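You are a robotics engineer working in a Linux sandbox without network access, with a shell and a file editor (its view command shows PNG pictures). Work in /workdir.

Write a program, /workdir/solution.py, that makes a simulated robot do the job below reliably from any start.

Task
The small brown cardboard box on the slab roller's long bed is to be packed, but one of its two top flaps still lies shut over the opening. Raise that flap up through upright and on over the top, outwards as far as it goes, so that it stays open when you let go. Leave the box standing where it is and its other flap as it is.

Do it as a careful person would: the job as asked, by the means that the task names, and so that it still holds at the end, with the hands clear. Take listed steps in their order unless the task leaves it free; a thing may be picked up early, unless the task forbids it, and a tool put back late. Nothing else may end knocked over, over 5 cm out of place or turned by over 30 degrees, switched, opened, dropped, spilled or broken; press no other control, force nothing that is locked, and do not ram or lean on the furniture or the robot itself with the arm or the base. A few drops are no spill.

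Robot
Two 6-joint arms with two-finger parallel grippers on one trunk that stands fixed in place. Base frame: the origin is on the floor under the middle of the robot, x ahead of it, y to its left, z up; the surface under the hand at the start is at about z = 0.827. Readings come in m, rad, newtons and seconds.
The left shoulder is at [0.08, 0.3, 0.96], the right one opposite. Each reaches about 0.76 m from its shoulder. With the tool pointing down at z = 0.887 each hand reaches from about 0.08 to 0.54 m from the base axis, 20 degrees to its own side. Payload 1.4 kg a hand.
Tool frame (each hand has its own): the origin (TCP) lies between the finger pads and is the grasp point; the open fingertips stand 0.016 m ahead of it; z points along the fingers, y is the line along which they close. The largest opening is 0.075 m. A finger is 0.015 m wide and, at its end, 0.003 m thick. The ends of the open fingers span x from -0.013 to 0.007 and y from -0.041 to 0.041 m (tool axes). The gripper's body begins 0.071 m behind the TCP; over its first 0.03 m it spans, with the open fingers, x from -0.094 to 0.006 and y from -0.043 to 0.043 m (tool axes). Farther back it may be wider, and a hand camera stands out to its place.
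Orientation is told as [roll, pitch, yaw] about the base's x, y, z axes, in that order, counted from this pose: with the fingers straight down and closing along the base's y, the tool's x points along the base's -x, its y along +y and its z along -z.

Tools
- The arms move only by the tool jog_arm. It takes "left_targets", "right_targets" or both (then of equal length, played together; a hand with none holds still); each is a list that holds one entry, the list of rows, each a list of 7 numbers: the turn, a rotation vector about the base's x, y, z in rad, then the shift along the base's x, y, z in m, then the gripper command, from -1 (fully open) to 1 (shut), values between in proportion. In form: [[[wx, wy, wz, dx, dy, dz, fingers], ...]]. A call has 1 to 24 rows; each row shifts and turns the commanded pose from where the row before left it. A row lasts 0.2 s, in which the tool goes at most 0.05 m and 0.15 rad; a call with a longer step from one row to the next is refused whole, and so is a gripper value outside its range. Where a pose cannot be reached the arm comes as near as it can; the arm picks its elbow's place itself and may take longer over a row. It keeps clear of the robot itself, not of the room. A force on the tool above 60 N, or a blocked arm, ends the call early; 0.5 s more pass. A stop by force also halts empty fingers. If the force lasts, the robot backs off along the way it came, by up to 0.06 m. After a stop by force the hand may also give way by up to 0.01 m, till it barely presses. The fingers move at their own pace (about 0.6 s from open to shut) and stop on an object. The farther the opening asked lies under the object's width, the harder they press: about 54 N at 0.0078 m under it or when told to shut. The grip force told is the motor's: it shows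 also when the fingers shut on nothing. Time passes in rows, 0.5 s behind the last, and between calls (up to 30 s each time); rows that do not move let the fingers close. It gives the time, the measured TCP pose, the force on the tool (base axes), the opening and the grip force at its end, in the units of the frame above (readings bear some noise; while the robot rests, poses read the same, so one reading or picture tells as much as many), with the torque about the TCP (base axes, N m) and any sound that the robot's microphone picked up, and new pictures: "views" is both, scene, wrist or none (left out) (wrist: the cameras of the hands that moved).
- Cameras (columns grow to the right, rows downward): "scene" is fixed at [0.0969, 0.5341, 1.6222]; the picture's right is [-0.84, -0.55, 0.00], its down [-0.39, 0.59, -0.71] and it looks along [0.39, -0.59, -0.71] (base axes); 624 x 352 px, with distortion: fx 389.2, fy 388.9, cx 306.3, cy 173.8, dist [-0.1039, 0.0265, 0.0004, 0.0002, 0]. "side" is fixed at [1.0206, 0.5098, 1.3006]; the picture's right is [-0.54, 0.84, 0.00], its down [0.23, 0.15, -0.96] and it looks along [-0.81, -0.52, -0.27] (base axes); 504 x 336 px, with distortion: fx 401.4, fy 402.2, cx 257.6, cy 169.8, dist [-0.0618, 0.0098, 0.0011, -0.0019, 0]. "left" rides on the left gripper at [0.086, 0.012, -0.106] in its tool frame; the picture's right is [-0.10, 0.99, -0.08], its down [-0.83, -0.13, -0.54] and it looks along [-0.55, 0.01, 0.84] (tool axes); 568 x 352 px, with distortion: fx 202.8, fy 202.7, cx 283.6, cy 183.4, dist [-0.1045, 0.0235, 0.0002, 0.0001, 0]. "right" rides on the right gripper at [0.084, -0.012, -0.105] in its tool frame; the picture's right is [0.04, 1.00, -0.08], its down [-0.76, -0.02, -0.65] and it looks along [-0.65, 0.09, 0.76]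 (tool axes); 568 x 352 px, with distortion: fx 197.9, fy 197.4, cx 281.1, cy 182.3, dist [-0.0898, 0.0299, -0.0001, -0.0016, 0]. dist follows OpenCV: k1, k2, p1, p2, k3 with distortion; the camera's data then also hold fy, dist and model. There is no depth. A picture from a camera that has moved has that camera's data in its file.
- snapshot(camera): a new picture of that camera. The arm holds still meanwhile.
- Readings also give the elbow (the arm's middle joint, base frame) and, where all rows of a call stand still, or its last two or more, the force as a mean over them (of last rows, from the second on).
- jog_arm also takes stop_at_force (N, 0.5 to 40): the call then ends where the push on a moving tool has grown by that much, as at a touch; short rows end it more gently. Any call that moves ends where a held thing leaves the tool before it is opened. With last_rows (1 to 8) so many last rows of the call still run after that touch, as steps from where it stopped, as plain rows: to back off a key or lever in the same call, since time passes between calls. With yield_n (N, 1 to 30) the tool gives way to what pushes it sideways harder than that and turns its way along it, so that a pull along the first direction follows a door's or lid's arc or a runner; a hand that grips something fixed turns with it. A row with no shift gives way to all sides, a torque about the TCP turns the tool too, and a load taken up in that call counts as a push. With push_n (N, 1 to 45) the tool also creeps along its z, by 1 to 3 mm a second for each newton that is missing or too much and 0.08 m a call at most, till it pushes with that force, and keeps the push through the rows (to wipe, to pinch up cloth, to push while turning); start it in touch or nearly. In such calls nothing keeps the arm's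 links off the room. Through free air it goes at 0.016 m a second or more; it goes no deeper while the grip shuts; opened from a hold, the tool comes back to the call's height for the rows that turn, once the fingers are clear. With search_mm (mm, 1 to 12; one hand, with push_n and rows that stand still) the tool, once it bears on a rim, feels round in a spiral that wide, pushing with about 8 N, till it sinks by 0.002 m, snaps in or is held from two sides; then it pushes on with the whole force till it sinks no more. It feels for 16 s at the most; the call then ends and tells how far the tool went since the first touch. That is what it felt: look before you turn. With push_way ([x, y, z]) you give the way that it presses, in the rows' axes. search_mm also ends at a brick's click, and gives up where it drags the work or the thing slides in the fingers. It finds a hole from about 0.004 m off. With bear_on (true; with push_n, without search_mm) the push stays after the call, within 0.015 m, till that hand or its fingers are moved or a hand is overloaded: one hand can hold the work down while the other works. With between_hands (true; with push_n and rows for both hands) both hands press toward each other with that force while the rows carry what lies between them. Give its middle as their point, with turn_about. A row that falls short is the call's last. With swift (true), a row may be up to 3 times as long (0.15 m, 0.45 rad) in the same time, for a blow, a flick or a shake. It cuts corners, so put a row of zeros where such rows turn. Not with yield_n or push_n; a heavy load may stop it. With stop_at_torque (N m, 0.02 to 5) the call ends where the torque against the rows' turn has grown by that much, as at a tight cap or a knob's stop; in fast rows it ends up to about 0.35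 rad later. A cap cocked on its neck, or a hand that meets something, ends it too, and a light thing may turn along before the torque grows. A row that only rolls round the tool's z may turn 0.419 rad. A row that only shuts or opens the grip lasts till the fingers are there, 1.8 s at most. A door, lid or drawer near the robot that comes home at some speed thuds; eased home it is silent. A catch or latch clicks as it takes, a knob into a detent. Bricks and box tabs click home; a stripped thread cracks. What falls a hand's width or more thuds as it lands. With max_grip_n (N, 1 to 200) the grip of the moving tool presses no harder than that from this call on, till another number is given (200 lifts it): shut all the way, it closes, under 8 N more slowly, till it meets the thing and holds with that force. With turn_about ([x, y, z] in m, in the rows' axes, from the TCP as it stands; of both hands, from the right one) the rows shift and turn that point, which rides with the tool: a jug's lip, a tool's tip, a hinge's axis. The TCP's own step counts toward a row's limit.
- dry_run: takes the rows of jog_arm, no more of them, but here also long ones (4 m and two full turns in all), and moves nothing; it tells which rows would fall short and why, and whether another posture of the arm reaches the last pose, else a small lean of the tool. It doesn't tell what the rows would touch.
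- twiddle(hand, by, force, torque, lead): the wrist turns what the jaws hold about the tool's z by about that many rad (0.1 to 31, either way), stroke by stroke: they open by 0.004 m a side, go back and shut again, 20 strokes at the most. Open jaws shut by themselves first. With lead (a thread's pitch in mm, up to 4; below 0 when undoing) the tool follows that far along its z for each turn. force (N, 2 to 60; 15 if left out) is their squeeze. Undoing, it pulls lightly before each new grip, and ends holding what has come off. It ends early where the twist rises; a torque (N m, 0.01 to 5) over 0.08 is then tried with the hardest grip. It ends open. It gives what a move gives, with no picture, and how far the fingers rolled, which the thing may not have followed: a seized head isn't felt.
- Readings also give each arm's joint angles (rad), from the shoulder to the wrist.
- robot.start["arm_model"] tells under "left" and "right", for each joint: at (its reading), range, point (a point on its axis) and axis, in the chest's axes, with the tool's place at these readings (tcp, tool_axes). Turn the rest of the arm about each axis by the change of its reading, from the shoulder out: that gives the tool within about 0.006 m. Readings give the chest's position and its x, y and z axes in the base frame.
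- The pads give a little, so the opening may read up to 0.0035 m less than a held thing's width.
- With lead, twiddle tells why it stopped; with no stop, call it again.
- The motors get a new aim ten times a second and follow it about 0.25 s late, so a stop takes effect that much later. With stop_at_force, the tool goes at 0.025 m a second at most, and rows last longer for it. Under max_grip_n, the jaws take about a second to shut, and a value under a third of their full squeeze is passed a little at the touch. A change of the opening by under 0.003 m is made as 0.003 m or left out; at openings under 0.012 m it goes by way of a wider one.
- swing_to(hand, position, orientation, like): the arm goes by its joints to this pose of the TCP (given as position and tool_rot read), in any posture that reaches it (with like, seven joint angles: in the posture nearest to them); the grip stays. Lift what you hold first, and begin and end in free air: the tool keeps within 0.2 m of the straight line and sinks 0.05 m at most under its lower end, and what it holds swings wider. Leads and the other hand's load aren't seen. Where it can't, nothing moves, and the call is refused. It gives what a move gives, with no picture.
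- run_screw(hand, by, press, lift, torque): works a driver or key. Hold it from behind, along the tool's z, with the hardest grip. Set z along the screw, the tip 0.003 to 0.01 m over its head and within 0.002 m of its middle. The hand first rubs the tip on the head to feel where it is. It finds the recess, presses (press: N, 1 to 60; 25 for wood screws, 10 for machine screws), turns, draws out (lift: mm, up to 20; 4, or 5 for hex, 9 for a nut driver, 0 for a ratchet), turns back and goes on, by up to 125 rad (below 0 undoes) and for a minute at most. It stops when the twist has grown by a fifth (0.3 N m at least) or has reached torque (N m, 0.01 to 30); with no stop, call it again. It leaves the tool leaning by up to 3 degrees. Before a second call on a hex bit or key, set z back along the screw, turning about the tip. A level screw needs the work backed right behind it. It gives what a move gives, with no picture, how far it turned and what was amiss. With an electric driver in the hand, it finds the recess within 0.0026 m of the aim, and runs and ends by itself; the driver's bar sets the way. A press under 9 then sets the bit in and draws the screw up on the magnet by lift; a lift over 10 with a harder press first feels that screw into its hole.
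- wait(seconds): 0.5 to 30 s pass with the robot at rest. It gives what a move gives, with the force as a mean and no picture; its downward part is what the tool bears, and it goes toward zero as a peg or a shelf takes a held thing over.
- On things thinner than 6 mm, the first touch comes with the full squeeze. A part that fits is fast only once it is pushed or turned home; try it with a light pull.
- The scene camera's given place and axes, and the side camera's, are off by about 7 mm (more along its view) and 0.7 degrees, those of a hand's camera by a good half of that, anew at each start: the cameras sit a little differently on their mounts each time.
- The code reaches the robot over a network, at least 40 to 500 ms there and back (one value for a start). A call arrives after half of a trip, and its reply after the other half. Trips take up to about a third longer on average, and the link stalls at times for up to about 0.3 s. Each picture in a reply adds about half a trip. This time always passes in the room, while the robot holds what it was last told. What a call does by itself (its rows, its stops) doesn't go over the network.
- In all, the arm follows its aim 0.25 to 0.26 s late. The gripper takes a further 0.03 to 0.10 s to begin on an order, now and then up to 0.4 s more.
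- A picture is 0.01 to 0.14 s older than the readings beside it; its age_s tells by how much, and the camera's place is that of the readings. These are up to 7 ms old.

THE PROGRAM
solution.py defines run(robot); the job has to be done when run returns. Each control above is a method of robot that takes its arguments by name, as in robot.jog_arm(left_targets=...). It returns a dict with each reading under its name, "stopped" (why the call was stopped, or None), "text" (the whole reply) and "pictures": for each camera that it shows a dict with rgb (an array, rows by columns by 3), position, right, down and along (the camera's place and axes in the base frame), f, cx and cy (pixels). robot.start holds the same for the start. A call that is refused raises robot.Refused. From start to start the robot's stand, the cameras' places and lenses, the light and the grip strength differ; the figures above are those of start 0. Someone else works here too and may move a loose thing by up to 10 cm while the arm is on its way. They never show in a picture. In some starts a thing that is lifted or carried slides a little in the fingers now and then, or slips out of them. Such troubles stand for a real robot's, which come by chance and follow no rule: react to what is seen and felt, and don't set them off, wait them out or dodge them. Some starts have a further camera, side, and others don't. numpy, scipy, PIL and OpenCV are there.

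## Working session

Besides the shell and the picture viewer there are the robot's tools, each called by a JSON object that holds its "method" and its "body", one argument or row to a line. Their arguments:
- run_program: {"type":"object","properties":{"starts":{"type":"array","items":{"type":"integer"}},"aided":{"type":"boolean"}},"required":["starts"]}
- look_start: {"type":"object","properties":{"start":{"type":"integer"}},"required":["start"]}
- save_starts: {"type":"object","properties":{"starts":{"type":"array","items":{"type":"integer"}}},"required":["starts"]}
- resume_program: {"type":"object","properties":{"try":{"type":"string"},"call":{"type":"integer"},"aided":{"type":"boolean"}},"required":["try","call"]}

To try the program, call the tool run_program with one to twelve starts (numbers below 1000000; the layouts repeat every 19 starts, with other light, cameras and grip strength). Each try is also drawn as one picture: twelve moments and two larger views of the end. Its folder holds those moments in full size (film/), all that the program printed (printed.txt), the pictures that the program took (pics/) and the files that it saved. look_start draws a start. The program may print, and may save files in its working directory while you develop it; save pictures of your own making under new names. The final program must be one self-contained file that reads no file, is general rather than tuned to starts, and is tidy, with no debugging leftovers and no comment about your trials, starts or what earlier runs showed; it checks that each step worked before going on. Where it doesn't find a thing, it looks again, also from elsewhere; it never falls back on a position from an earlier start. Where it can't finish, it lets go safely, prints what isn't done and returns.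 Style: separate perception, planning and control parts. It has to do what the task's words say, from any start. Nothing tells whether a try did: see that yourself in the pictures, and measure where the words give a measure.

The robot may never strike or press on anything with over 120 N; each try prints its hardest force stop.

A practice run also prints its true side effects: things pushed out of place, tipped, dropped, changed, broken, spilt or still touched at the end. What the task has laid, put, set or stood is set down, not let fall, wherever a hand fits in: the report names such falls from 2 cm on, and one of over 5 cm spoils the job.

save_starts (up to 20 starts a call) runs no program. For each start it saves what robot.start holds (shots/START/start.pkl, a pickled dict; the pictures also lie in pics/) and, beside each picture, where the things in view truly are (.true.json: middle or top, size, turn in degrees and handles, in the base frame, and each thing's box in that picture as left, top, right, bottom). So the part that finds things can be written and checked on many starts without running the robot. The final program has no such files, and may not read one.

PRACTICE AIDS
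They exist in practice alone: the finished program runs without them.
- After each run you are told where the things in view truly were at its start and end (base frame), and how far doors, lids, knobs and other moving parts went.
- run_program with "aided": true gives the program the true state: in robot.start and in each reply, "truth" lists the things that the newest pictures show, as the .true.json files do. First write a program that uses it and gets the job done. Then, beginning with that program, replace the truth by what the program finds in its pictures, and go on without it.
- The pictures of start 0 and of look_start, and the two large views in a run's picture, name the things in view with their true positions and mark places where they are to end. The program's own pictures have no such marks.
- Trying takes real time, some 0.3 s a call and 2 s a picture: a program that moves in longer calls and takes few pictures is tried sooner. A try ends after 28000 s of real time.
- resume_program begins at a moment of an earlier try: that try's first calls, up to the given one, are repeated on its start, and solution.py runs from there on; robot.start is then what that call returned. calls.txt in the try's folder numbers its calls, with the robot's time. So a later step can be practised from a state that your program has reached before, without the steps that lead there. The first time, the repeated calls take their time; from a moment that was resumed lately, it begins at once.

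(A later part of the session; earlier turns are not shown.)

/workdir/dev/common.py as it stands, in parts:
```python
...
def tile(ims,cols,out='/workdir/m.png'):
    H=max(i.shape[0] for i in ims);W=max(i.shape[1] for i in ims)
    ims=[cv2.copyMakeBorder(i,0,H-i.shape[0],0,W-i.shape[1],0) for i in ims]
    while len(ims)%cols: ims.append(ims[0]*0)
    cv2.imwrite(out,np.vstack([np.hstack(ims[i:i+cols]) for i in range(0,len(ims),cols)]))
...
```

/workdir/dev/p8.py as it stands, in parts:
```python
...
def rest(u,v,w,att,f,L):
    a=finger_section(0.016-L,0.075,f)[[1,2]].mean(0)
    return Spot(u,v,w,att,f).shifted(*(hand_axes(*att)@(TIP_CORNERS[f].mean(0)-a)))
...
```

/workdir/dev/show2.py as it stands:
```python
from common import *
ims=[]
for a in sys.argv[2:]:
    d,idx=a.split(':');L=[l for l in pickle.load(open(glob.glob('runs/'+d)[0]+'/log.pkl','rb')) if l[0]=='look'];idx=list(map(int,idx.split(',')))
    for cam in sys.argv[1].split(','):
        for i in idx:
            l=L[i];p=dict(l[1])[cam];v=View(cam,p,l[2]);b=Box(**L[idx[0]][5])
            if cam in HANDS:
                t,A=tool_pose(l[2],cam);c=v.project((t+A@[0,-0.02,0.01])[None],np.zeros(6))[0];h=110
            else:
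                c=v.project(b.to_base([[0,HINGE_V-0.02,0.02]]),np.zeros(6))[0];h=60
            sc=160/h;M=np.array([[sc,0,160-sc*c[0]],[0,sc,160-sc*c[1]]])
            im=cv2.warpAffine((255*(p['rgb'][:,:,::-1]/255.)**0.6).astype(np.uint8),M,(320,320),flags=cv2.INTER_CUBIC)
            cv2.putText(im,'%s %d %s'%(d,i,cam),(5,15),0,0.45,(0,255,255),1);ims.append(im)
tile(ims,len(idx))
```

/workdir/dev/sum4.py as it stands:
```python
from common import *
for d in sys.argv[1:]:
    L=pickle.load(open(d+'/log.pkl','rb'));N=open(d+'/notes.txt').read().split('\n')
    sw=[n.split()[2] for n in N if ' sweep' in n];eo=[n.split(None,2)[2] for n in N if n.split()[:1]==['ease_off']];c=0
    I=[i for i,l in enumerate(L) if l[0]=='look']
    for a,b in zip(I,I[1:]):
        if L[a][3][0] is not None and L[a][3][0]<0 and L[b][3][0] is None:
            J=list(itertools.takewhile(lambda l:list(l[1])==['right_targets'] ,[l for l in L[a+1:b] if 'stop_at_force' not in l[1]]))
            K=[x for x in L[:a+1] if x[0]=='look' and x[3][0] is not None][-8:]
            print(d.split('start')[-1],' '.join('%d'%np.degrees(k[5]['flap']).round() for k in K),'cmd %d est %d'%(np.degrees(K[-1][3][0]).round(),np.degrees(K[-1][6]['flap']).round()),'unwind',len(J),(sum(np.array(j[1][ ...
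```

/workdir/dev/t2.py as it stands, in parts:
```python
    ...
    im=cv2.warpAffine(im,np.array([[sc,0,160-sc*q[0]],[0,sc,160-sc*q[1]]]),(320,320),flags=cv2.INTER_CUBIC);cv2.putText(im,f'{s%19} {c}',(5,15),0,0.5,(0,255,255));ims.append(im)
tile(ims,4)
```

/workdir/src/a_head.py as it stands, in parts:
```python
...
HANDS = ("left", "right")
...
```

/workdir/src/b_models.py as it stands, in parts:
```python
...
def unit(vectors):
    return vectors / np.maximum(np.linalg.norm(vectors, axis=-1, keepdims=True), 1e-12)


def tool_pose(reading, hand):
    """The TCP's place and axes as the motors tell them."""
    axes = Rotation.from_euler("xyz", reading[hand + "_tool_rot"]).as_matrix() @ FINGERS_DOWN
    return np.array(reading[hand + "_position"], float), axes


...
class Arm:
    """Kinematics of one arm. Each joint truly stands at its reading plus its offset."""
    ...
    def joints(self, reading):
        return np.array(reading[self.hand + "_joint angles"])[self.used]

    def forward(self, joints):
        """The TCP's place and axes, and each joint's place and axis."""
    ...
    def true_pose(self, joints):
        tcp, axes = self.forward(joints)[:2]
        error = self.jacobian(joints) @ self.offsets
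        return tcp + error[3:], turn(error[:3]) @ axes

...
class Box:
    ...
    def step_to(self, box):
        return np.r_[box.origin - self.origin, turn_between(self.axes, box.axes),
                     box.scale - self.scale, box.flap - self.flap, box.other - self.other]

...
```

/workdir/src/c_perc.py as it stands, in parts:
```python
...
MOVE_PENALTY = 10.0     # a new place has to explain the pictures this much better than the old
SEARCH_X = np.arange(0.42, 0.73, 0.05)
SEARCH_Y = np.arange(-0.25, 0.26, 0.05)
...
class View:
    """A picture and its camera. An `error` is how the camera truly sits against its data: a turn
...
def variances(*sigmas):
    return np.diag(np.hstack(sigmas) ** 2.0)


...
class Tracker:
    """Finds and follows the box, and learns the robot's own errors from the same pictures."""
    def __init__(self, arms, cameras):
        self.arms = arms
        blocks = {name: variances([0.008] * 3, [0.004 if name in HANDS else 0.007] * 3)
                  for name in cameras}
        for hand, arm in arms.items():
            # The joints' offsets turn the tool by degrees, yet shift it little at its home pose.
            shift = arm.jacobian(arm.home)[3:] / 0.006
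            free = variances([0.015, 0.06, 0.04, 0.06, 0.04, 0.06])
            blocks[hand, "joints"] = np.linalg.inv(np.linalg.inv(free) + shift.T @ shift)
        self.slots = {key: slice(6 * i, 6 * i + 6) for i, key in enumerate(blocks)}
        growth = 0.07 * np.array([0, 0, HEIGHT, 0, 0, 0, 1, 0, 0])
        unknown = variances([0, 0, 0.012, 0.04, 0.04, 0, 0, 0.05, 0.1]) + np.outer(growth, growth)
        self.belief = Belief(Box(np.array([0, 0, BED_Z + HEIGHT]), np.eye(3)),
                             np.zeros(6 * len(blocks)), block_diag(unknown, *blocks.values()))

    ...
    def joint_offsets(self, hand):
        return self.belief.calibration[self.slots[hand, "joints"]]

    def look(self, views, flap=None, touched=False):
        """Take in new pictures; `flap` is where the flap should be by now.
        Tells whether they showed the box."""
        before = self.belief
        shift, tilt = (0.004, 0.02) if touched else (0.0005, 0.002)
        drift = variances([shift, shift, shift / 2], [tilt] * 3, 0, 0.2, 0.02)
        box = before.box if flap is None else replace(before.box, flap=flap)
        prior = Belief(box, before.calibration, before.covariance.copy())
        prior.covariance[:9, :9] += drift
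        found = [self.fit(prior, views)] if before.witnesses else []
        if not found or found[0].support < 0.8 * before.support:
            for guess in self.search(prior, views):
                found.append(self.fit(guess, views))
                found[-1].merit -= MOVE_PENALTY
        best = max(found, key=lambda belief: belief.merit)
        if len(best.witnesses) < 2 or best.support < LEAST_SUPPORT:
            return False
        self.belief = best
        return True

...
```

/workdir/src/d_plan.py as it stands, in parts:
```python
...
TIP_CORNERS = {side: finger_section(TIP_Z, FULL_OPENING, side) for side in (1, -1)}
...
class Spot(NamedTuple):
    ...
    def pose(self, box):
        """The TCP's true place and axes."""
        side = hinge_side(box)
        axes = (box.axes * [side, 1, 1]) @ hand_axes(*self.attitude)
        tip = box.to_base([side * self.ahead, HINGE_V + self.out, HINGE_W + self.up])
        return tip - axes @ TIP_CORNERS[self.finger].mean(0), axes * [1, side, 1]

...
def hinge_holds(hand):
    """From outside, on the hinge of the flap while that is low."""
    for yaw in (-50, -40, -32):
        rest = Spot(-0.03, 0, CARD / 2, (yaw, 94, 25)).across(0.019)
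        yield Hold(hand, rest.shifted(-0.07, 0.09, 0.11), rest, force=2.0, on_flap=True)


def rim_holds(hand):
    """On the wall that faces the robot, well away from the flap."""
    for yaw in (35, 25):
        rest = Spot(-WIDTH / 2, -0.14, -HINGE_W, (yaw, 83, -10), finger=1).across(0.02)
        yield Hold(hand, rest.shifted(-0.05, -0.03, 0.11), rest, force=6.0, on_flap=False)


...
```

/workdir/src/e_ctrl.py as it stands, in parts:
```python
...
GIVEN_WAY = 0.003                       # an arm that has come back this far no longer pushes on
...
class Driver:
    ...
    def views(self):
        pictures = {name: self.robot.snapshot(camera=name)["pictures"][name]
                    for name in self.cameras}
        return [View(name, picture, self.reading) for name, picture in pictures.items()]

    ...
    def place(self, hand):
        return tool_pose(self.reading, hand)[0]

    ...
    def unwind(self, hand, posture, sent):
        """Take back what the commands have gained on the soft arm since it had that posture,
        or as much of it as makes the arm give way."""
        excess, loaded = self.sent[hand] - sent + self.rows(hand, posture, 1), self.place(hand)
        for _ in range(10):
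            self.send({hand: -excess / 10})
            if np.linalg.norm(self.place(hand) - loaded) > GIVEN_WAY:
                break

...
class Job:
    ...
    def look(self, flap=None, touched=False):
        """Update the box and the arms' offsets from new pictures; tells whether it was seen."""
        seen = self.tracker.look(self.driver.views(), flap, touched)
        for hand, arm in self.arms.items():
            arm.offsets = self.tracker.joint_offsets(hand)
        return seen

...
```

{"method": "run_program", "body": {
  "starts": [2016,3005,3009,2002,2011,3004,11,6],
  "aided": true
}}

```text
start 2016: the program ran to its end; ended at 255 s after 219 calls; force stops 0; side effects: none; picture: runs/021_start2016/film.png
truly, at the start (base frame, m): cardboard box right flap middle [0.597, -0.023, 1.025], turned to -88.0 degrees (shut -88.0, open 165.0); cardboard box left flap middle [0.574, -0.187, 0.987], turned to 150.5 degrees (shut -88.0, open 165.0); small cardboard box middle [0.585, -0.078, 0.928], turned 83.0 degrees; hardboard shim middle [0.785, -0.437, 0.825], turned 85.0 degrees; slab roller crank middle [0.767, -0.503, 0.885], turned to -0.0 degrees (shut 0.0, open 1260.0); slab roller carriage middle [0.758, -0.523, 0.791], slid to -0.0 (shut 0.0, open 1.1)
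truly, at the end (base frame, m): cardboard box right flap middle [0.608, 0.017, 0.992], turned to 165.0 degrees (shut -88.0, open 165.0); cardboard box left flap middle [0.579, -0.189, 0.988], turned to 151.0 degrees (shut -88.0, open 165.0); small cardboard box middle [0.592, -0.08, 0.928], turned 82.0 degrees
truly, parts that move: cardboard box right flap turns from -88 (shut) to 165 (open) degrees: -88 at the start, -88 to 165 on the way, 165 at the end; cardboard box left flap turns from -88 (shut) to 165 (open) degrees: 150.5 at the start, 150.5 to 151 on the way, 151 at the end; slab roller crank turns from 0 (shut) to 1260 (open) degrees: -0 at the start, -0 to -0 on the way, -0 at the end; slab roller carriage slides from 0 (shut) to 1100 (open) mm: -0 at the start, -0 to -0 on the way, -0 at the end
The flap is folded out to its stop and stays there.

start 3005: the program ran to its end; ended at 278 s after 246 calls; force stops 0; side effects: none; picture: runs/021_start3005/film.png
truly, at the start (base frame, m): cardboard box right flap middle [0.513, -0.064, 1.039], turned to -88.0 degrees (shut -88.0, open 165.0); cardboard box left flap middle [0.484, -0.228, 1.001], turned to 150.5 degrees (shut -88.0, open 165.0); small cardboard box middle [0.499, -0.118, 0.941], turned 81.0 degrees; hardboard shim middle [0.688, -0.484, 0.837], turned 84.0 degrees; slab roller crank middle [0.669, -0.549, 0.897], turned to -0.0 degrees (shut 0.0, open 1260.0); slab roller carriage middle [0.659, -0.568, 0.804], slid to -0.0 (shut 0.0, open 1.1); slab roller mat middle [0.755, 0.088, 0.84], its own corners [[1.004, -0.46, 0.842], [1.119, 0.561, 0.845], [0.513, 0.636, 0.842], [0.397, -0.385, 0.842]], 100% lying open
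truly, at the end (base frame, m): cardboard box right flap middle [0.522, -0.025, 1.005], turned to 165.0 degrees (shut -88.0, open 165.0); cardboard box left flap middle [0.49, -0.232, 1.0], turned to 150.9 degrees (shut -88.0, open 165.0); small cardboard box middle [0.504, -0.122, 0.941], turned 81.0 degrees
truly, parts that move: cardboard box right flap turns from -88 (shut) to 165 (open) degrees: -88 at the start, -88 to 165 on the way, 165 at the end; cardboard box left flap turns from -88 (shut) to 165 (open) degrees: 150.5 at the start, 150.5 to 150.9 on the way, 150.9 at the end; slab roller crank turns from 0 (shut) to 1260 (open) degrees: -0 at the start, -0 to -0 on the way, -0 at the end; slab roller carriage slides from 0 (shut) to 1100 (open) mm: -0 at the start, -0 to -0 on the way, -0 at the end
The flap is folded out to its stop and stays there.

start 3009: the program ran to its end; ended at 296 s after 250 calls; force stops 0; side effects: none; picture: runs/021_start3009/film.png
truly, at the start (base frame, m): cardboard box right flap middle [0.575, 0.026, 1.033], turned to -88.0 degrees (shut -88.0, open 165.0); cardboard box left flap middle [0.57, -0.14, 0.995], turned to 150.5 degrees (shut -88.0, open 165.0); small cardboard box middle [0.569, -0.03, 0.935], turned 89.0 degrees; slab roller mat middle [0.791, 0.212, 0.834], its own corners [[1.119, -0.293, 0.836], [1.082, 0.734, 0.839], [0.472, 0.718, 0.836], [0.508, -0.309, 0.836]], 100% lying open; hardboard shim middle [0.81, -0.363, 0.831], turned 92.0 degrees; slab roller crank middle [0.8, -0.431, 0.891], turned to -0.0 degrees (shut 0.0, open 1260.0); slab roller carriage middle [0.794, -0.452, 0.798], slid to -0.0 (shut 0.0, open 1.1)
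truly, at the end (base frame, m): cardboard box right flap middle [0.58, 0.064, 0.999], turned to 165.0 degrees (shut -88.0, open 165.0); cardboard box left flap middle [0.583, -0.145, 0.995], turned to 151.0 degrees (shut -88.0, open 165.0); small cardboard box middle [0.578, -0.035, 0.935], turned 91.0 degrees
truly, parts that move: cardboard box right flap turns from -88 (shut) to 165 (open) degrees: -88 at the start, -88 to 165 on the way, 165 at the end; cardboard box left flap turns from -88 (shut) to 165 (open) degrees: 150.5 at the start, 150.5 to 151 on the way, 151 at the end; slab roller crank turns from 0 (shut) to 1260 (open) degrees: -0 at the start, -0 to -0 on the way, -0 at the end; slab roller carriage slides from 0 (shut) to 1100 (open) mm: -0 at the start, -0 to -0 on the way, -0 at the end
The flap is folded out to its stop and stays there.

start 2002: the program ran to its end; ended at 386 s after 252 calls; force stops 0; side effects: none; picture: runs/021_start2002/film.png
truly, at the start (base frame, m): cardboard box right flap middle [0.575, 0.026, 1.033], turned to -88.0 degrees (shut -88.0, open 165.0); cardboard box left flap middle [0.57, -0.14, 0.995], turned to 150.5 degrees (shut -88.0, open 165.0); small cardboard box middle [0.569, -0.03, 0.935], turned 89.0 degrees; slab roller mat middle [0.791, 0.212, 0.834], its own corners [[1.119, -0.293, 0.836], [1.082, 0.734, 0.839], [0.472, 0.718, 0.836], [0.508, -0.309, 0.836]], 100% lying open; hardboard shim middle [0.81, -0.363, 0.831], turned 92.0 degrees; slab roller crank middle [0.8, -0.431, 0.891], turned to -0.0 degrees (shut 0.0, open 1260.0); slab roller carriage middle [0.794, -0.452, 0.798], slid to -0.0 (shut 0.0, open 1.1)
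truly, at the end (base frame, m): cardboard box right flap middle [0.578, 0.064, 0.999], turned to 165.0 degrees (shut -88.0, open 165.0); cardboard box left flap middle [0.591, -0.144, 0.994], turned to 150.7 degrees (shut -88.0, open 165.0); small cardboard box middle [0.581, -0.034, 0.935], turned 94.0 degrees
truly, parts that move: cardboard box right flap turns from -88 (shut) to 165 (open) degrees: -88 at the start, -88 to 165 on the way, 165 at the end; cardboard box left flap turns from -88 (shut) to 165 (open) degrees: 150.5 at the start, 150.5 to 150.7 on the way, 150.7 at the end; slab roller crank turns from 0 (shut) to 1260 (open) degrees: -0 at the start, -0 to -0 on the way, -0 at the end; slab roller carriage slides from 0 (shut) to 1100 (open) mm: -0 at the start, -0 to -0 on the way, -0 at the end
The flap is folded out to its stop and stays there.

start 2011: the program ran to its end; ended at 330 s after 246 calls; force stops 0; side effects: none; picture: runs/021_start2011/film.png
truly, at the start (base frame, m): cardboard box right flap middle [0.565, -0.029, 1.043], turned to -88.0 degrees (shut -88.0, open 165.0); cardboard box left flap middle [0.544, -0.212, 1.0], turned to 151.0 degrees (shut -88.0, open 165.0); small cardboard box middle [0.554, -0.09, 0.934], turned 84.0 degrees; hardboard shim middle [0.759, -0.448, 0.819], turned 87.0 degrees; slab roller crank middle [0.743, -0.514, 0.88], turned to -0.0 degrees (shut 0.0, open 1260.0); slab roller carriage middle [0.734, -0.534, 0.786], slid to -0.0 (shut 0.0, open 1.1); slab roller mat middle [0.797, 0.126, 0.823], its own corners [[1.073, -0.408, 0.824], [1.137, 0.617, 0.828], [0.528, 0.661, 0.824], [0.463, -0.364, 0.825]], 100% lying open
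truly, at the end (base frame, m): cardboard box right flap middle [0.576, 0.013, 1.005], turned to 165.0 degrees (shut -88.0, open 165.0); cardboard box left flap middle [0.554, -0.217, 0.999], turned to 152.0 degrees (shut -88.0, open 165.0); small cardboard box middle [0.563, -0.095, 0.934], turned 85.0 degrees
truly, parts that move: cardboard box right flap turns from -88 (shut) to 165 (open) degrees: -88 at the start, -88 to 165 on the way, 165 at the end; cardboard box left flap turns from -88 (shut) to 165 (open) degrees: 151 at the start, 151 to 152 on the way, 152 at the end; slab roller crank turns from 0 (shut) to 1260 (open) degrees: -0 at the start, -0 to -0 on the way, -0 at the end; slab roller carriage slides from 0 (shut) to 1100 (open) mm: -0 at the start, -0 to -0 on the way, -0 at the end
The flap is folded out to its stop and stays there.

start 3004: the program ran to its end; ended at 330 s after 246 calls; force stops 0; side effects: none; picture: runs/021_start3004/film.png
truly, at the start (base frame, m): cardboard box right flap middle [0.597, -0.023, 1.025], turned to -88.0 degrees (shut -88.0, open 165.0); cardboard box left flap middle [0.574, -0.187, 0.987], turned to 150.5 degrees (shut -88.0, open 165.0); small cardboard box middle [0.585, -0.078, 0.928], turned 83.0 degrees; hardboard shim middle [0.785, -0.437, 0.825], turned 85.0 degrees; slab roller crank middle [0.767, -0.503, 0.885], turned to -0.0 degrees (shut 0.0, open 1260.0); slab roller carriage middle [0.758, -0.523, 0.791], slid to -0.0 (shut 0.0, open 1.1)
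truly, at the end (base frame, m): cardboard box right flap middle [0.611, 0.017, 0.991], turned to 165.0 degrees (shut -88.0, open 165.0); cardboard box left flap middle [0.58, -0.189, 0.987], turned to 151.2 degrees (shut -88.0, open 165.0); small cardboard box middle [0.594, -0.08, 0.928], turned 81.0 degrees
truly, parts that move: cardboard box right flap turns from -88 (shut) to 165 (open) degrees: -88 at the start, -88 to 165 on the way, 165 at the end; cardboard box left flap turns from -88 (shut) to 165 (open) degrees: 150.5 at the start, 150.5 to 151.2 on the way, 151.2 at the end; slab roller crank turns from 0 (shut) to 1260 (open) degrees: -0 at the start, -0 to -0 on the way, -0 at the end; slab roller carriage slides from 0 (shut) to 1100 (open) mm: -0 at the start, -0 to -0 on the way, -0 at the end
The flap is folded out to its stop and stays there.

start 11: the program ran to its end; ended at 277 s after 243 calls; force stops 0; side effects: none; picture: runs/021_start11/film.png
truly, at the start (base frame, m): cardboard box right flap middle [0.507, -0.088, 1.046], turned to -88.0 degrees (shut -88.0, open 165.0); cardboard box left flap middle [0.48, -0.271, 1.003], turned to 151.0 degrees (shut -88.0, open 165.0); small cardboard box middle [0.494, -0.149, 0.937], turned 82.0 degrees; hardboard shim middle [0.687, -0.513, 0.823], turned 85.0 degrees; slab roller crank middle [0.669, -0.578, 0.883], turned to -0.0 degrees (shut 0.0, open 1260.0); slab roller carriage middle [0.66, -0.598, 0.79], slid to -0.0 (shut 0.0, open 1.1); slab roller mat middle [0.743, 0.06, 0.826], its own corners [[1.003, -0.483, 0.827], [1.099, 0.54, 0.831], [0.492, 0.603, 0.827], [0.395, -0.42, 0.828]], 100% lying open
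truly, at the end (base frame, m): cardboard box right flap middle [0.524, -0.043, 1.008], turned to 165.0 degrees (shut -88.0, open 165.0); cardboard box left flap middle [0.486, -0.271, 1.003], turned to 151.7 degrees (shut -88.0, open 165.0); small cardboard box middle [0.503, -0.15, 0.937], turned 80.0 degrees
truly, parts that move: cardboard box right flap turns from -88 (shut) to 165 (open) degrees: -88 at the start, -88 to 165 on the way, 165 at the end; cardboard box left flap turns from -88 (shut) to 165 (open) degrees: 151 at the start, 151 to 151.7 on the way, 151.7 at the end; slab roller crank turns from 0 (shut) to 1260 (open) degrees: -0 at the start, -0 to -0 on the way, -0 at the end; slab roller carriage slides from 0 (shut) to 1100 (open) mm: -0 at the start, -0 to -0 on the way, -0 at the end
The flap is folded out to its stop and stays there.

start 6: the program ran to its end; ended at 276 s after 240 calls; force stops 0; side effects: none; picture: runs/021_start6/film.png
truly, at the start (base frame, m): cardboard box right flap middle [0.525, 0.035, 1.018], turned to -88.0 degrees (shut -88.0, open 165.0); cardboard box left flap middle [0.528, -0.128, 0.981], turned to 150.4 degrees (shut -88.0, open 165.0); small cardboard box middle [0.522, -0.02, 0.923], turned 92.0 degrees; slab roller mat middle [0.734, 0.229, 0.824], its own corners [[1.081, -0.262, 0.826], [1.005, 0.762, 0.829], [0.395, 0.723, 0.826], [0.471, -0.302, 0.826]], 100% lying open; hardboard shim middle [0.775, -0.345, 0.821], turned 94.0 degrees; slab roller crank middle [0.768, -0.412, 0.881], turned to -0.0 degrees (shut 0.0, open 1260.0); slab roller carriage middle [0.762, -0.433, 0.788], slid to -0.0 (shut 0.0, open 1.1)
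truly, at the end (base frame, m): cardboard box right flap middle [0.534, 0.075, 0.985], turned to 165.0 degrees (shut -88.0, open 165.0); cardboard box left flap middle [0.539, -0.129, 0.981], turned to 151.0 degrees (shut -88.0, open 165.0); small cardboard box middle [0.533, -0.021, 0.922], turned 91.0 degrees
truly, parts that move: cardboard box right flap turns from -88 (shut) to 165 (open) degrees: -88 at the start, -88 to 165 on the way, 165 at the end; cardboard box left flap turns from -88 (shut) to 165 (open) degrees: 150.4 at the start, 150.4 to 151 on the way, 151 at the end; slab roller crank turns from 0 (shut) to 1260 (open) degrees: -0 at the start, -0 to -0 on the way, -0 at the end; slab roller carriage slides from 0 (shut) to 1100 (open) mm: -0 at the start, -0 to -0 on the way, -0 at the end
The flap is folded out to its stop and stays there.
```

```bash
cd /workdir && export OMP_NUM_THREADS=1 OPENBLAS_NUM_THREADS=1; python dev/sum3.py runs/021*; python dev/sum4.py runs/021*; python -m pyflakes --version 2>&1 | head -1; python -m flake8 --version 2>&1 | head -1
```

```text
11 n 30 NO 0 cpu 1 sup 0.48 err 12mm 2d end -2.1 mv 10mm 2d end 9 lag -7 7 l11/-0/6N r16/1/9N feel 3 sw -43.2 165.0 oth 0.7
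2002 n 30 NO 0 cpu 1 sup 0.51 err 7mm 2d end -1.4 mv 13mm 5d end 12 lag -4 5 l4/1/6N r13/0/9N feel 4 sw -43.6 165.0 oth 0.2
2011 n 29 NO 0 cpu 1 sup 0.52 err 9mm 2d end -2.0 mv 10mm 1d end 10 lag -5 7 l16/0/7N r19/1/9N feel 3 sw -38.1 165.0 oth 1.0
2016 n 27 NO 0 cpu 1 sup 0.55 err 13mm 3d end -2.5 mv 6mm 1d end 6 lag -8 6 l16/31/6N r29/2/7N feel 3 sw -15.1 165.0 oth 0.5
3004 n 30 NO 0 cpu 1 sup 0.55 err 14mm 3d end -0.9 mv 9mm 1d end 9 lag -13 3 l15/0/6N r29/2/7N feel 3 sw -46.4 165.0 oth 0.7
3005 n 29 NO 0 cpu 1 sup 0.44 err 9mm 2d end -1.7 mv 7mm 1d end 6 lag -4 6 l12/1/6N r16/-0/9N feel 3 sw -47.4 165.0 oth 0.4
3009 n 30 NO 0 cpu 1 sup 0.50 err 8mm 2d end -2.0 mv 10mm 3d end 10 lag -7 3 l5/1/7N r18/0/9N feel 4 sw -46.7 165.0 oth 0.5
6 n 29 NO 0 cpu 1 sup 0.48 err 9mm 2d end -2.4 mv 11mm 1d end 11 lag -2 5 l8/0/8N r15/1/8N feel 3 sw -48.4 165.0 oth 0.6
11 -74 -71 -66 -58 -55 -50 -43 cmd -41 est -42 unwind 10 [  8.  -9. -13.] moved [ 1. -0. -1.] after -43.2 -44.1 mv[ 2 -3  0] [ 0  0 -1]
2002 -79 -72 -64 -62 -58 -52 -44 cmd -41 est -44 unwind 8 [ 18. -16. -37.] moved [ 1. -1. -3.] after -43.6 -43.6 mv[ 7 -6  0] [ 0 -1  4]
2011 -76 -71 -64 -60 -56 -41 cmd -48 est -40 unwind 10 [ 11.  -8. -31.] moved [ 1. -0. -0.] after -38.1 -37.9 mv[ 1 -6  0] [0 0 0]
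2016 -80 -75 -63 -67 -59 -51 -35 cmd -41 est -35 unwind 1 [ 1. -1. -3.] moved [-2.  5. 11.] after -15.1 -12.6 mv[ -1 -13   2] [ 2 -1  0]
3004 -82 -75 -71 -60 -61 -58 -42 cmd -41 est -41 unwind 9 [ 15. -17. -31.] moved [-0. -2. -3.] after -46.4 -46.5 mv[ 1 -3  0] [0 0 0]
3005 -74 -72 -67 -57 -53 -46 cmd -48 est -47 unwind 10 [  4.  -8. -11.] moved [ 1. -1. -2.] after -47.4 -47.8 mv[ 1 -4  0] [0 0 0]
3009 -79 -75 -70 -65 -59 -56 -46 cmd -42 est -46 unwind 7 [  4.  -4. -28.] moved [ 1. -0. -3.] after -46.7 -47.3 mv[ 4 -6  0] [0 0 3]
6 -76 -72 -67 -59 -57 -45 cmd -48 est -45 unwind 10 [  3.  -1. -30.] moved [ 1.  0. -3.] after -48.4 -48.9 mv[ 3 -5  0] [0 0 1]
python3.13: No module named pyflakes
python3.13: No module named flake8
```

```bash
cd /workdir && export OMP_NUM_THREADS=1 OPENBLAS_NUM_THREADS=1; cat > dev/sum5.py <<'E'
from common import *
for d in sys.argv[1:]:
    L=pickle.load(open(d+'/log.pkl','rb'));o=[d.split('start')[-1]]
    for i,l in enumerate(L):
        if l[0]=='jog' and 'push_n' in l[1] and L[i-1][0]=='look':
            h='left' if 'left_targets' in l[1] else 'right';p0=np.array(L[i-1][2][h+'_position'])
            J=list(itertools.takewhile(lambda x:x[0]=='jog',L[i:]))
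            o+=['|',h[0],'look',sum(x[0]=='look' for x in L[:i])-1,'dz',*[round((p0[2]-j[2][h+'_position'][2])*1e3) for j in J],'dxy',((np.array(J[-1][2][h+'_position'])-p0)[:2]*1e3).round().astype(int),'Fz',round(L[i-1][2][h+'_contact_force'][2]),*[round(j[2][h+'_contact_force'][2]) for j in J]]
    print(*o)
E
python dev/sum5.py runs/021*; sed -i 's/b.to_base(\[\[0,HINGE_V-0.02,0.02\]\]),np.zeros(6))\[0\];h=60/b.to_base([[-0.06,-0.03,0.02]]),np.zeros(6))[0];h=50/; s/A@\[0,-0.02,0.01\]/A@[0,0.02,0.01]/' dev/show2.py; python - <<'E'
import re
s=open('dev/show2.py').read().replace('tile(ims,len(idx))','tile(ims,4)');open('dev/show2.py','w').write(s)
E
python dev/show2.py side,right 021*2016:18,19 021*3004:18,19
```

```text
11 | l look 3 dz 12 12 11 11 dxy [ 3 -3] Fz 0 3 3 4 4 | r look 18 dz 16 16 16 16 dxy [8 2] Fz 2 2 5 6 6
2002 | l look 3 dz 5 4 4 4 dxy [ 5 -2] Fz -1 4 4 4 4 | r look 18 dz 13 13 13 13 dxy [6 4] Fz -2 2 3 6 7
2011 | l look 3 dz 16 16 16 16 dxy [ 1 -1] Fz 2 3 3 4 5 | r look 17 dz 20 20 20 19 dxy [8 4] Fz 1 4 5 4 7
2016 | l look 3 dz 13 17 16 16 dxy [ 3 -1] Fz 1 1 3 4 4 | r look 18 dz 14 29 28 29 dxy [12  4] Fz 0 2 3 5 7
3004 | l look 3 dz 12 15 15 15 dxy [ 3 -1] Fz 0 2 3 4 5 | r look 18 dz 14 29 29 29 dxy [11  3] Fz -1 4 3 5 6
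3005 | l look 3 dz 12 12 12 12 dxy [ 3 -2] Fz -1 2 3 4 5 | r look 17 dz 15 15 16 16 dxy [8 3] Fz 2 2 5 4 6
3009 | l look 3 dz 6 5 5 5 dxy [ 4 -2] Fz -1 4 4 4 4 | r look 18 dz 18 17 17 18 dxy [4 3] Fz 4 3 4 6 6
6 | l look 3 dz 9 8 8 8 dxy [ 3 -1] Fz 1 3 3 4 5 | r look 17 dz 14 14 15 15 dxy [10  5] Fz 0 4 4 5 6
```

View /workdir/m.png

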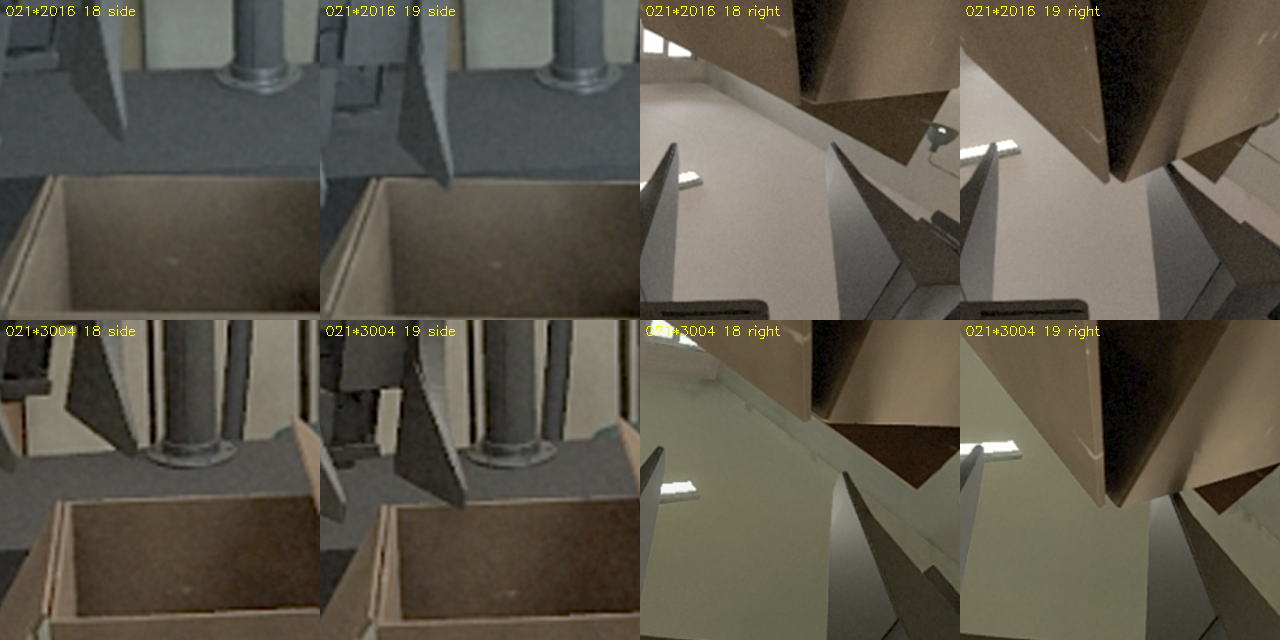

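```bash
cd /workdir && export OMP_NUM_THREADS=1 OPENBLAS_NUM_THREADS=1; cat > dev/sum6.py <<'E'
from common import *
M={}
for d in sys.argv[1:]:
    L=pickle.load(open(d+'/log.pkl','rb'));n=0;stage=0;prev=None;pl=None
    for i,l in enumerate(L):
        if l[0]=='look':
            if pl is not None and l[3][0] is None: stage+=1;n=0
            pl=l[3][0];j=L[i-1]
            if l[3][0] is None and 'push_n' not in j[1] and stage<2 and sum('targets' in k for k in j[1])==1:
                h='left' if 'left_targets' in j[1] else 'right';p=next(x for x in L[i-2::-1] if x[0]=='jog')[2]
                M.setdefault((stage,n,h),[]).append(1e3*(np.array(j[2][h+'_position'])-p[h+'_position']-np.array(j[1][h+'_targets'][0]).sum(0)[3:6]))
            n+=1
for k,v in sorted(M.items()):
    v=np.array(v);print(k,len(v),'mean',v.mean(0).round(),'min',v.min(0).round(),'max',v.max(0).round())
E
python dev/sum6.py runs/019* runs/02[01]*
```

```text
(0, 2, 'left') 24 mean [ 1.  0. -0.] min [-1. -1. -4.] max [2. 2. 2.]
(0, 3, 'left') 24 mean [ 0. -0.  1.] min [-2. -2. -2.] max [1. 1. 3.]
(0, 5, 'right') 24 mean [ 1.  0. -1.] min [ -1.  -2. -10.] max [3. 2. 4.]
(0, 6, 'right') 24 mean [ 0.  0. -2.] min [ -1.  -1. -10.] max [1. 2. 3.]
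(0, 7, 'right') 24 mean [ 1. -0. -0.] min [-2. -3. -3.] max [2. 1. 3.]
(1, 2, 'right') 24 mean [ 0.  0. -1.] min [-1. -1. -6.] max [2. 2. 2.]
(1, 3, 'right') 24 mean [ 0.  0. -0.] min [-1. -2. -2.] max [2. 2. 2.]
(1, 5, 'left') 24 mean [ 1. -0.  1.] min [-0. -2. -2.] max [2. 2. 4.]
(1, 6, 'left') 24 mean [ 0. -0.  0.] min [-0. -1. -3.] max [1. 1. 3.]
```

```bash
cd /workdir && export OMP_NUM_THREADS=1 OPENBLAS_NUM_THREADS=1; cat > dev/t8.py <<'E'
from common import *
for d in sys.argv[1:]:
    L=pickle.load(open(d+'/log.pkl','rb'));st=L[0][1];arms={h:Arm(st,h) for h in HANDS};K=[l for l in L if l[0]=='look']
    tr=Tracker(arms,[n for n,_ in K[0][1]]);o=[]
    P=[sum(x[0]=='look' for x in L[:i])-1 for i,l in enumerate(L) if l[0]=='jog' and 'push_n' in l[1] and L[i-1][0]=='look']
    for i,l in enumerate(K[:P[1]+2]):
        tr.look([View(n,p,l[2]) for n,p in l[1]],*l[3]);b=tr.box
        for p,h,hold in((P[0],'left',next(hinge_holds('left'))),(P[1],'right',next(rim_holds('right')))):
            if abs(i-p)<=1:
                a=arms[h];a.offsets=tr.joint_offsets(h);t,A=a.true_pose(a.joints(K[max(i,p)][2]));t0,A0=hold.rest.pose(b);c=TIP_CORNERS[hold.rest.finger].mean(0)
                o+=[h[0]+str(i),(1e3*(t+A@c-t0-A0@c)@b.axes).round().astype(int)]
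    print(d.split('start')[-1],*o)
E
(python dev/t8.py runs/021*2016 runs/021*2002 runs/021*t11 > /tmp/a.txt & python dev/t8.py runs/021*3004 runs/021*3009 runs/021*2011 > /tmp/b.txt; wait); cat /tmp/a.txt /tmp/b.txt
```

```text
2016 l2 [-1 -1 14] l3 [ 0  0 15] l4 [ 3  0 -1] r17 [ 1  0 13] r18 [-2 -1 14] r19 [  2   0 -12]
2002 l2 [ 0  1 12] l3 [ 1  2 12] l4 [3 1 8] r17 [ 0  1 12] r18 [ 0  1 13] r19 [6 2 0]
11 l2 [ 1 -1 17] l3 [ 2  0 17] l4 [ 5 -1  6] r17 [-1  1 14] r18 [-1  1 14] r19 [ 2  2 -2]
3004 l2 [ 0  1 13] l3 [ 1  2 13] l4 [ 4  2 -2] r17 [ 1  1 13] r18 [-2  0 13] r19 [  1   1 -11]
3009 l2 [ 1  1 12] l3 [ 1  1 11] l4 [3 1 6] r17 [ 1  2 15] r18 [ 1  1 15] r19 [6 3 0]
2011 l2 [-1 -1 17] l3 [ 0  0 17] l4 [1 1 2] r16 [-1 -1 15] r17 [-1 -1 16] r18 [ 2  1 -3]
```

```bash
cd /workdir && export OMP_NUM_THREADS=1 OPENBLAS_NUM_THREADS=1; cat > dev/t9.py <<'E'
from common import *
r=lambda v:(1e3*np.asarray(v)).round().astype(int)
for d in sys.argv[1:]:
    L=pickle.load(open(d+'/log.pkl','rb'));st=L[0][1];arms={h:Arm(st,h) for h in HANDS};K=[l for l in L if l[0]=='look']
    tr=Tracker(arms,[n for n,_ in K[0][1]])
    for i,l in enumerate(K[:20]):
        V=[View(n,p,l[2]) for n,p in l[1]];tr.look(V,*l[3]);b=tr.box;T=Box(**l[5])
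        if i in(7,19):
            c=tr.belief.calibration
            print(d.split('start')[-1],i,len(tr.belief.witnesses),'err',r(T.step_to(b)[:7]),*['%s cam%s jo%s'%(h[0],r(c[tr.slots[h]]),r(tr.joint_offsets(h))) for h in HANDS])
    print('  fk-reading',*[r(arms[h].forward(arms[h].joints(K[i][2]))[0]-tool_pose(K[i][2],h)[0]) for h in HANDS for i in (7,19)],'age',[round(p.get('age_s',0),2) for _,p in l[1]])
E
(python dev/t9.py runs/021*2016 runs/021*2002 > /tmp/a.txt & python dev/t9.py runs/021*3004 runs/021*3009 > /tmp/b.txt; wait); cat /tmp/a.txt /tmp/b.txt
```

```text
2016 7 4 err [  3  -2   5  -2   7  11 -31] l cam[13 -1 -2  1 -3 11] jo[  7  26 -26  27  37   0] r cam[-16   8   6   0  -2  -3] jo[ -3 -16  -7 -68 -12   3]
2016 19 4 err [ 13   0   0  -6  11  10 -39] l cam[ 8  3  2  2 -4 16] jo[  0  52 -40  30  30 -16] r cam[-13   7   7  -1  10   7] jo[  13  -26   52 -123   -6   12]
  fk-reading [1 0 0] [0 0 0] [0 0 0] [ 0  0 -1] age [0.02, 0.03, 0.04, 0.04]
2002 7 4 err [ 3  0  0 -5 -1 -3 -5] l cam[-4 -2  1 -4  5  1] jo[ -6 -47  44 -70 -13  38] r cam[ 4 -4 -4 -1 -2  2] jo[-17  28 -21  56 -24 -28]
2002 19 4 err [ 0  2 -3 -7  8 -8 -6] l cam[-10  -4  -2  -2   5  -1] jo[ -2 -50  56 -70 -10  29] r cam[-4  1  1 -1 -4  0] jo[-21  29 -17  65 -33 -25]
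  fk-reading [0 0 0] [ 0  0 -1] [0 0 0] [0 0 0] age [0.07, 0.07, 0.1, 0.08]
3004 7 4 err [  4  -4   3  -4  12   7 -26] l cam[ 9 -2 -2  3 -1 10] jo[ 13  31 -29  30  43 -16] r cam[-13   1   2  -2  -2  -3] jo[ -2 -16  -3 -67 -10  -6]
3004 19 4 err [ 13  -4   0   0  15  13 -33] l cam[ 8 -3 -2  2 -1 16] jo[  8  55 -45  30  44 -26] r cam[-8  2  5 -6  9  3] jo[  10  -20   43 -117   -3    4]
  fk-reading [0 0 1] [0 0 1] [ 0  0 -1] [0 0 0] age [0.12, 0.11, 0.13, 0.13]
3009 7 4 err [-2 -3  1 -4  9  2 -1] l cam[-7  0  2 -4  3 -4] jo[ -2 -48  37 -48  -6  27] r cam[10 -6 -7  0  3  5] jo[-16  29 -31  68 -27 -20]
3009 19 4 err [-7  2  0 -1  7 -5 -6] l cam[-5 -1  0 -2  5 -8] jo[  2 -55  53 -56  -1  29] r cam[-5 -3 -2  1  1  5] jo[-10  29 -21  73 -29 -14]
  fk-reading [0 0 0] [0 0 0] [0 0 0] [ 0 -1  1] age [0.11, 0.11, 0.13, 0.13]
```

```bash
cd /workdir && export OMP_NUM_THREADS=1 OPENBLAS_NUM_THREADS=1; mkdir -p old/v021 && cp src/*.py old/v021/ && python - <<'E'
def sub(f,a,b):
    s=open(f).read(); assert s.count(a)==1,(f,a,s.count(a)); open(f,'w').write(s.replace(a,b))
V='src/c_perc.py';C='src/e_ctrl.py'
sub(V,'SEARCH_X =','OFFSET_DRIFT = 0.01     # how much the joints\' offsets may change for each radian the arm moves\nSEARCH_X =')
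sub(V,'''        self.arms = arms
        blocks''','''        self.arms = arms
        self.postures = {hand: arm.home for hand, arm in arms.items()}
        blocks''')
sub(V,'''        prior.covariance[:9, :9] += drift
''','''        prior.covariance[:9, :9] += drift
        postures = {hand: arm.joints(views[0].reading) for hand, arm in self.arms.items()}
        for hand, posture in postures.items():
            slot, travel = self.slots[hand, "joints"], np.linalg.norm(posture - self.postures[hand])
            prior.covariance[9:, 9:][slot, slot] += variances([OFFSET_DRIFT * travel] * 6)
''')
sub(V,'        self.belief = best\n','        self.belief, self.postures = best, postures\n')
sub(C,'if np.linalg.norm(self.place(hand) - loaded) > GIVEN_WAY:','if (loaded - self.place(hand)) @ unit(excess[0, 3:]) > GIVEN_WAY:')
E
cat > dev/t8.py <<'E'
from common import *
import common
exec(sys.argv[1],vars(common))
for d in sys.argv[2:]:
    L=pickle.load(open(d+'/log.pkl','rb'));st=L[0][1];arms={h:Arm(st,h) for h in HANDS};K=[l for l in L if l[0]=='look']
    tr=Tracker(arms,[n for n,_ in K[0][1]]);o=[];bad=0;E=[]
    P=[sum(x[0]=='look' for x in L[:i]) for i,l in enumerate(L) if l[0]=='jog' and 'push_n' in l[1] and L[i-1][0]=='look']
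    for i,l in enumerate(K):
        if i>P[-1] and i<len(K)-1: continue
        bad+=not tr.look([View(n,p,l[2]) for n,p in l[1]],*(l[3] if i<len(K)-1 else (2.45,True)));b=tr.box;E.append(Box(**l[5]).step_to(b))
        for p,h,hold in((P[0],'left',next(hinge_holds('left'))),(P[-1],'right',next(rim_holds('right')))):
            if i==p-1:
                a=arms[h];a.offsets=tr.joint_offsets(h);t,A=a.true_pose(a.joints(K[p][2]));t0,A0=hold.rest.pose(b);c=TIP_CORNERS[hold.rest.finger].mean(0)
                o+=[1e3*(t+A@c-t0-A0@c)@b.axes[:,2]]
    E=np.array(E);c=tr.belief.calibration
    o+=[1e3*E[-1,6],1e3*np.linalg.norm(E[:,:3],axis=1).max(),*[1e3*np.linalg.norm(c[tr.slots[h]][3:]) for h in HANDS],np.degrees(abs(E[:,7]).max()),np.degrees(E[-1,7]),bad]
    print(d.split('start')[-1],*['%.1f'%x for x in o],flush=True)
E
cat > dev/ev.sh <<'E'
# usage: ev.sh tag 'python stmt'
export OMP_NUM_THREADS=1 OPENBLAS_NUM_THREADS=1; cd /workdir
python dev/t8.py "$2" runs/017_start{11,6,2000,2002,2003,2004,2007,2009,2010,2011,2016} > /tmp/ev_$1_a.txt &
python dev/t8.py "$2" runs/018_start{3002,3003,3005,3006,3012,3015,3019,3020} runs/021_start3004 > /tmp/ev_$1_b.txt; wait
cat /tmp/ev_$1_[ab].txt > /tmp/ev_$1.txt
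python -c "
import numpy as np;np.set_printoptions(precision=1,suppress=True,linewidth=200);a=np.loadtxt('/tmp/ev_$1.txt')[:,1:]
print('$1',len(a),'hinge rim scale pos caml camr flap end bad');print(' mean',a.mean(0));print(' std ',a.std(0));print(' min ',a.min(0));print(' max ',a.max(0))"
E
for k in 0 0.01 0.025; do bash dev/ev.sh k$k "OFFSET_DRIFT=$k"; done
```

```text
Still running in the background as job /tmp/bash_jobs.1000/b7eb0b369f8f (pid 6411).
```

```bash
J=/tmp/bash_jobs.1000/b7eb0b369f8f; for i in $(seq 55); do [ -f $J/rc ] && break; sleep 10; done; cat $J/stdout; tail -5 $J/stderr; wc -l /tmp/ev_k*_[ab].txt; grep -E "^(2016|3004)" /tmp/ev_k*_[ab].txt
```

```text
k0 20 hinge rim scale pos caml camr flap end bad
 mean [  2.4  -1.7 -13.   10.3   9.1   4.5   3.2  -1.4   0. ]
 std  [3.2 3.1 6.5 4.6 4.6 1.9 2.4 0.5 0. ]
 min  [ -4.4 -12.6 -33.9   3.3   2.9   1.8   1.   -2.2   0. ]
 max  [ 6.5  3.1 -0.7 20.2 18.9 10.5  8.8 -0.5  0. ]
k0.01 20 hinge rim scale pos caml camr flap end bad
 mean [  2.8   1.7 -12.3   8.6   6.6   4.    3.   -1.5   0. ]
 std  [3.3 1.6 5.2 3.6 3.1 1.3 2.1 0.5 0. ]
 min  [ -2.8  -1.3 -21.7   2.9   1.1   1.8   1.1  -2.4   0. ]
 max  [ 8.   4.4  0.  15.6 13.6  6.7  8.7 -0.5  0. ]
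k0.025 20 hinge rim scale pos caml camr flap end bad
 mean [ -0.4   1.8 -12.2   9.1   4.7   3.7  14.   -1.6   0. ]
 std  [ 5.8  2.1  4.9  3.7  1.7  1.2 37.1  0.5  0. ]
 min  [-12.   -1.7 -23.2   3.9   0.7   1.4   0.9  -2.4   0. ]
 max  [  8.3   5.8  -0.6  17.1   7.3   6.7 168.4  -0.5   0. ]
  11 /tmp/ev_k0.01_a.txt
   9 /tmp/ev_k0.01_b.txt
  11 /tmp/ev_k0.025_a.txt
   9 /tmp/ev_k0.025_b.txt
  11 /tmp/ev_k0_a.txt
   9 /tmp/ev_k0_b.txt
  60 total
/tmp/ev_k0.01_a.txt:2016 -1.1 4.4 -21.7 11.7 11.4 3.9 1.5 -1.4 0.0
/tmp/ev_k0.01_b.txt:3004 -2.1 2.9 -21.4 8.2 10.3 4.9 2.5 -0.9 0.0
/tmp/ev_k0.025_a.txt:2016 -11.0 5.0 -13.9 14.5 5.2 3.0 168.4 -1.3 0.0
/tmp/ev_k0.025_b.txt:3004 -9.4 3.8 -15.8 8.4 4.1 4.5 2.5 -0.9 0.0
/tmp/ev_k0_a.txt:2016 -2.0 -4.3 -22.5 20.2 15.5 6.6 2.1 -1.7 0.0
/tmp/ev_k0_b.txt:3004 -2.6 -12.6 -33.9 15.1 16.7 10.5 2.5 -0.9 0.0
```

```bash
cd /workdir && export OMP_NUM_THREADS=1 OPENBLAS_NUM_THREADS=1; awk '$8>10' /tmp/ev_k0.025.txt; cat > dev/t10.py <<'E'
from common import *
import common
exec(sys.argv[1],vars(common))
for d in sys.argv[2:]:
    L=pickle.load(open(d+'/log.pkl','rb'));st=L[0][1];arms={h:Arm(st,h) for h in HANDS};K=[l for l in L if l[0]=='look']
    drop=getattr(common,'DROP',());tr=Tracker(arms,[n for n,_ in K[0][1] if n not in drop]);o=[];sup=[]
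    for i,l in enumerate(K):
        ok=tr.look([View(n,p,l[2]) for n,p in l[1] if n not in drop],*l[3]);e=Box(**l[5]).step_to(tr.box);sup.append(tr.belief.support)
        if not ok or abs(e[7])>0.2 or np.linalg.norm(e[:3])>0.022:o+=['[%d %s cmd%s true%d err%d %dmm sup%.2f %s]'%(i,'ok' if ok else 'NO',l[3][0] and round(np.degrees(l[3][0])),np.degrees(l[5]['flap']),np.degrees(e[7]),1e3*np.linalg.norm(e[:3]),sup[-1],''.join(w[:2] for w in tr.belief.witnesses))]
    print(d.split('/')[-1].replace('start',''),'%.2f %.1f'%(min(sup),np.degrees(e[7])),*o,end='; ',flush=True)
E
python dev/t10.py "OFFSET_DRIFT=0.025" runs/017_start2016 $(awk '$8>20 && $1!=2016{print "runs/01[78]_start"$1}' /tmp/ev_k0.025.txt)
```

```text
2016 -11.0 5.0 -13.9 14.5 5.2 3.0 168.4 -1.3 0.0
3020 -2.4 2.9 -7.1 6.8 6.5 3.7 52.7 -2.4 0.0
017_2016 0.44 -1.4 [10 ok cmd-52 true-57 err168 12mm sup0.44 scrile]; 018_3020 0.50 -2.3 [11 ok cmd-40 true-47 err52 5mm sup0.50 scrilesi]; 
```

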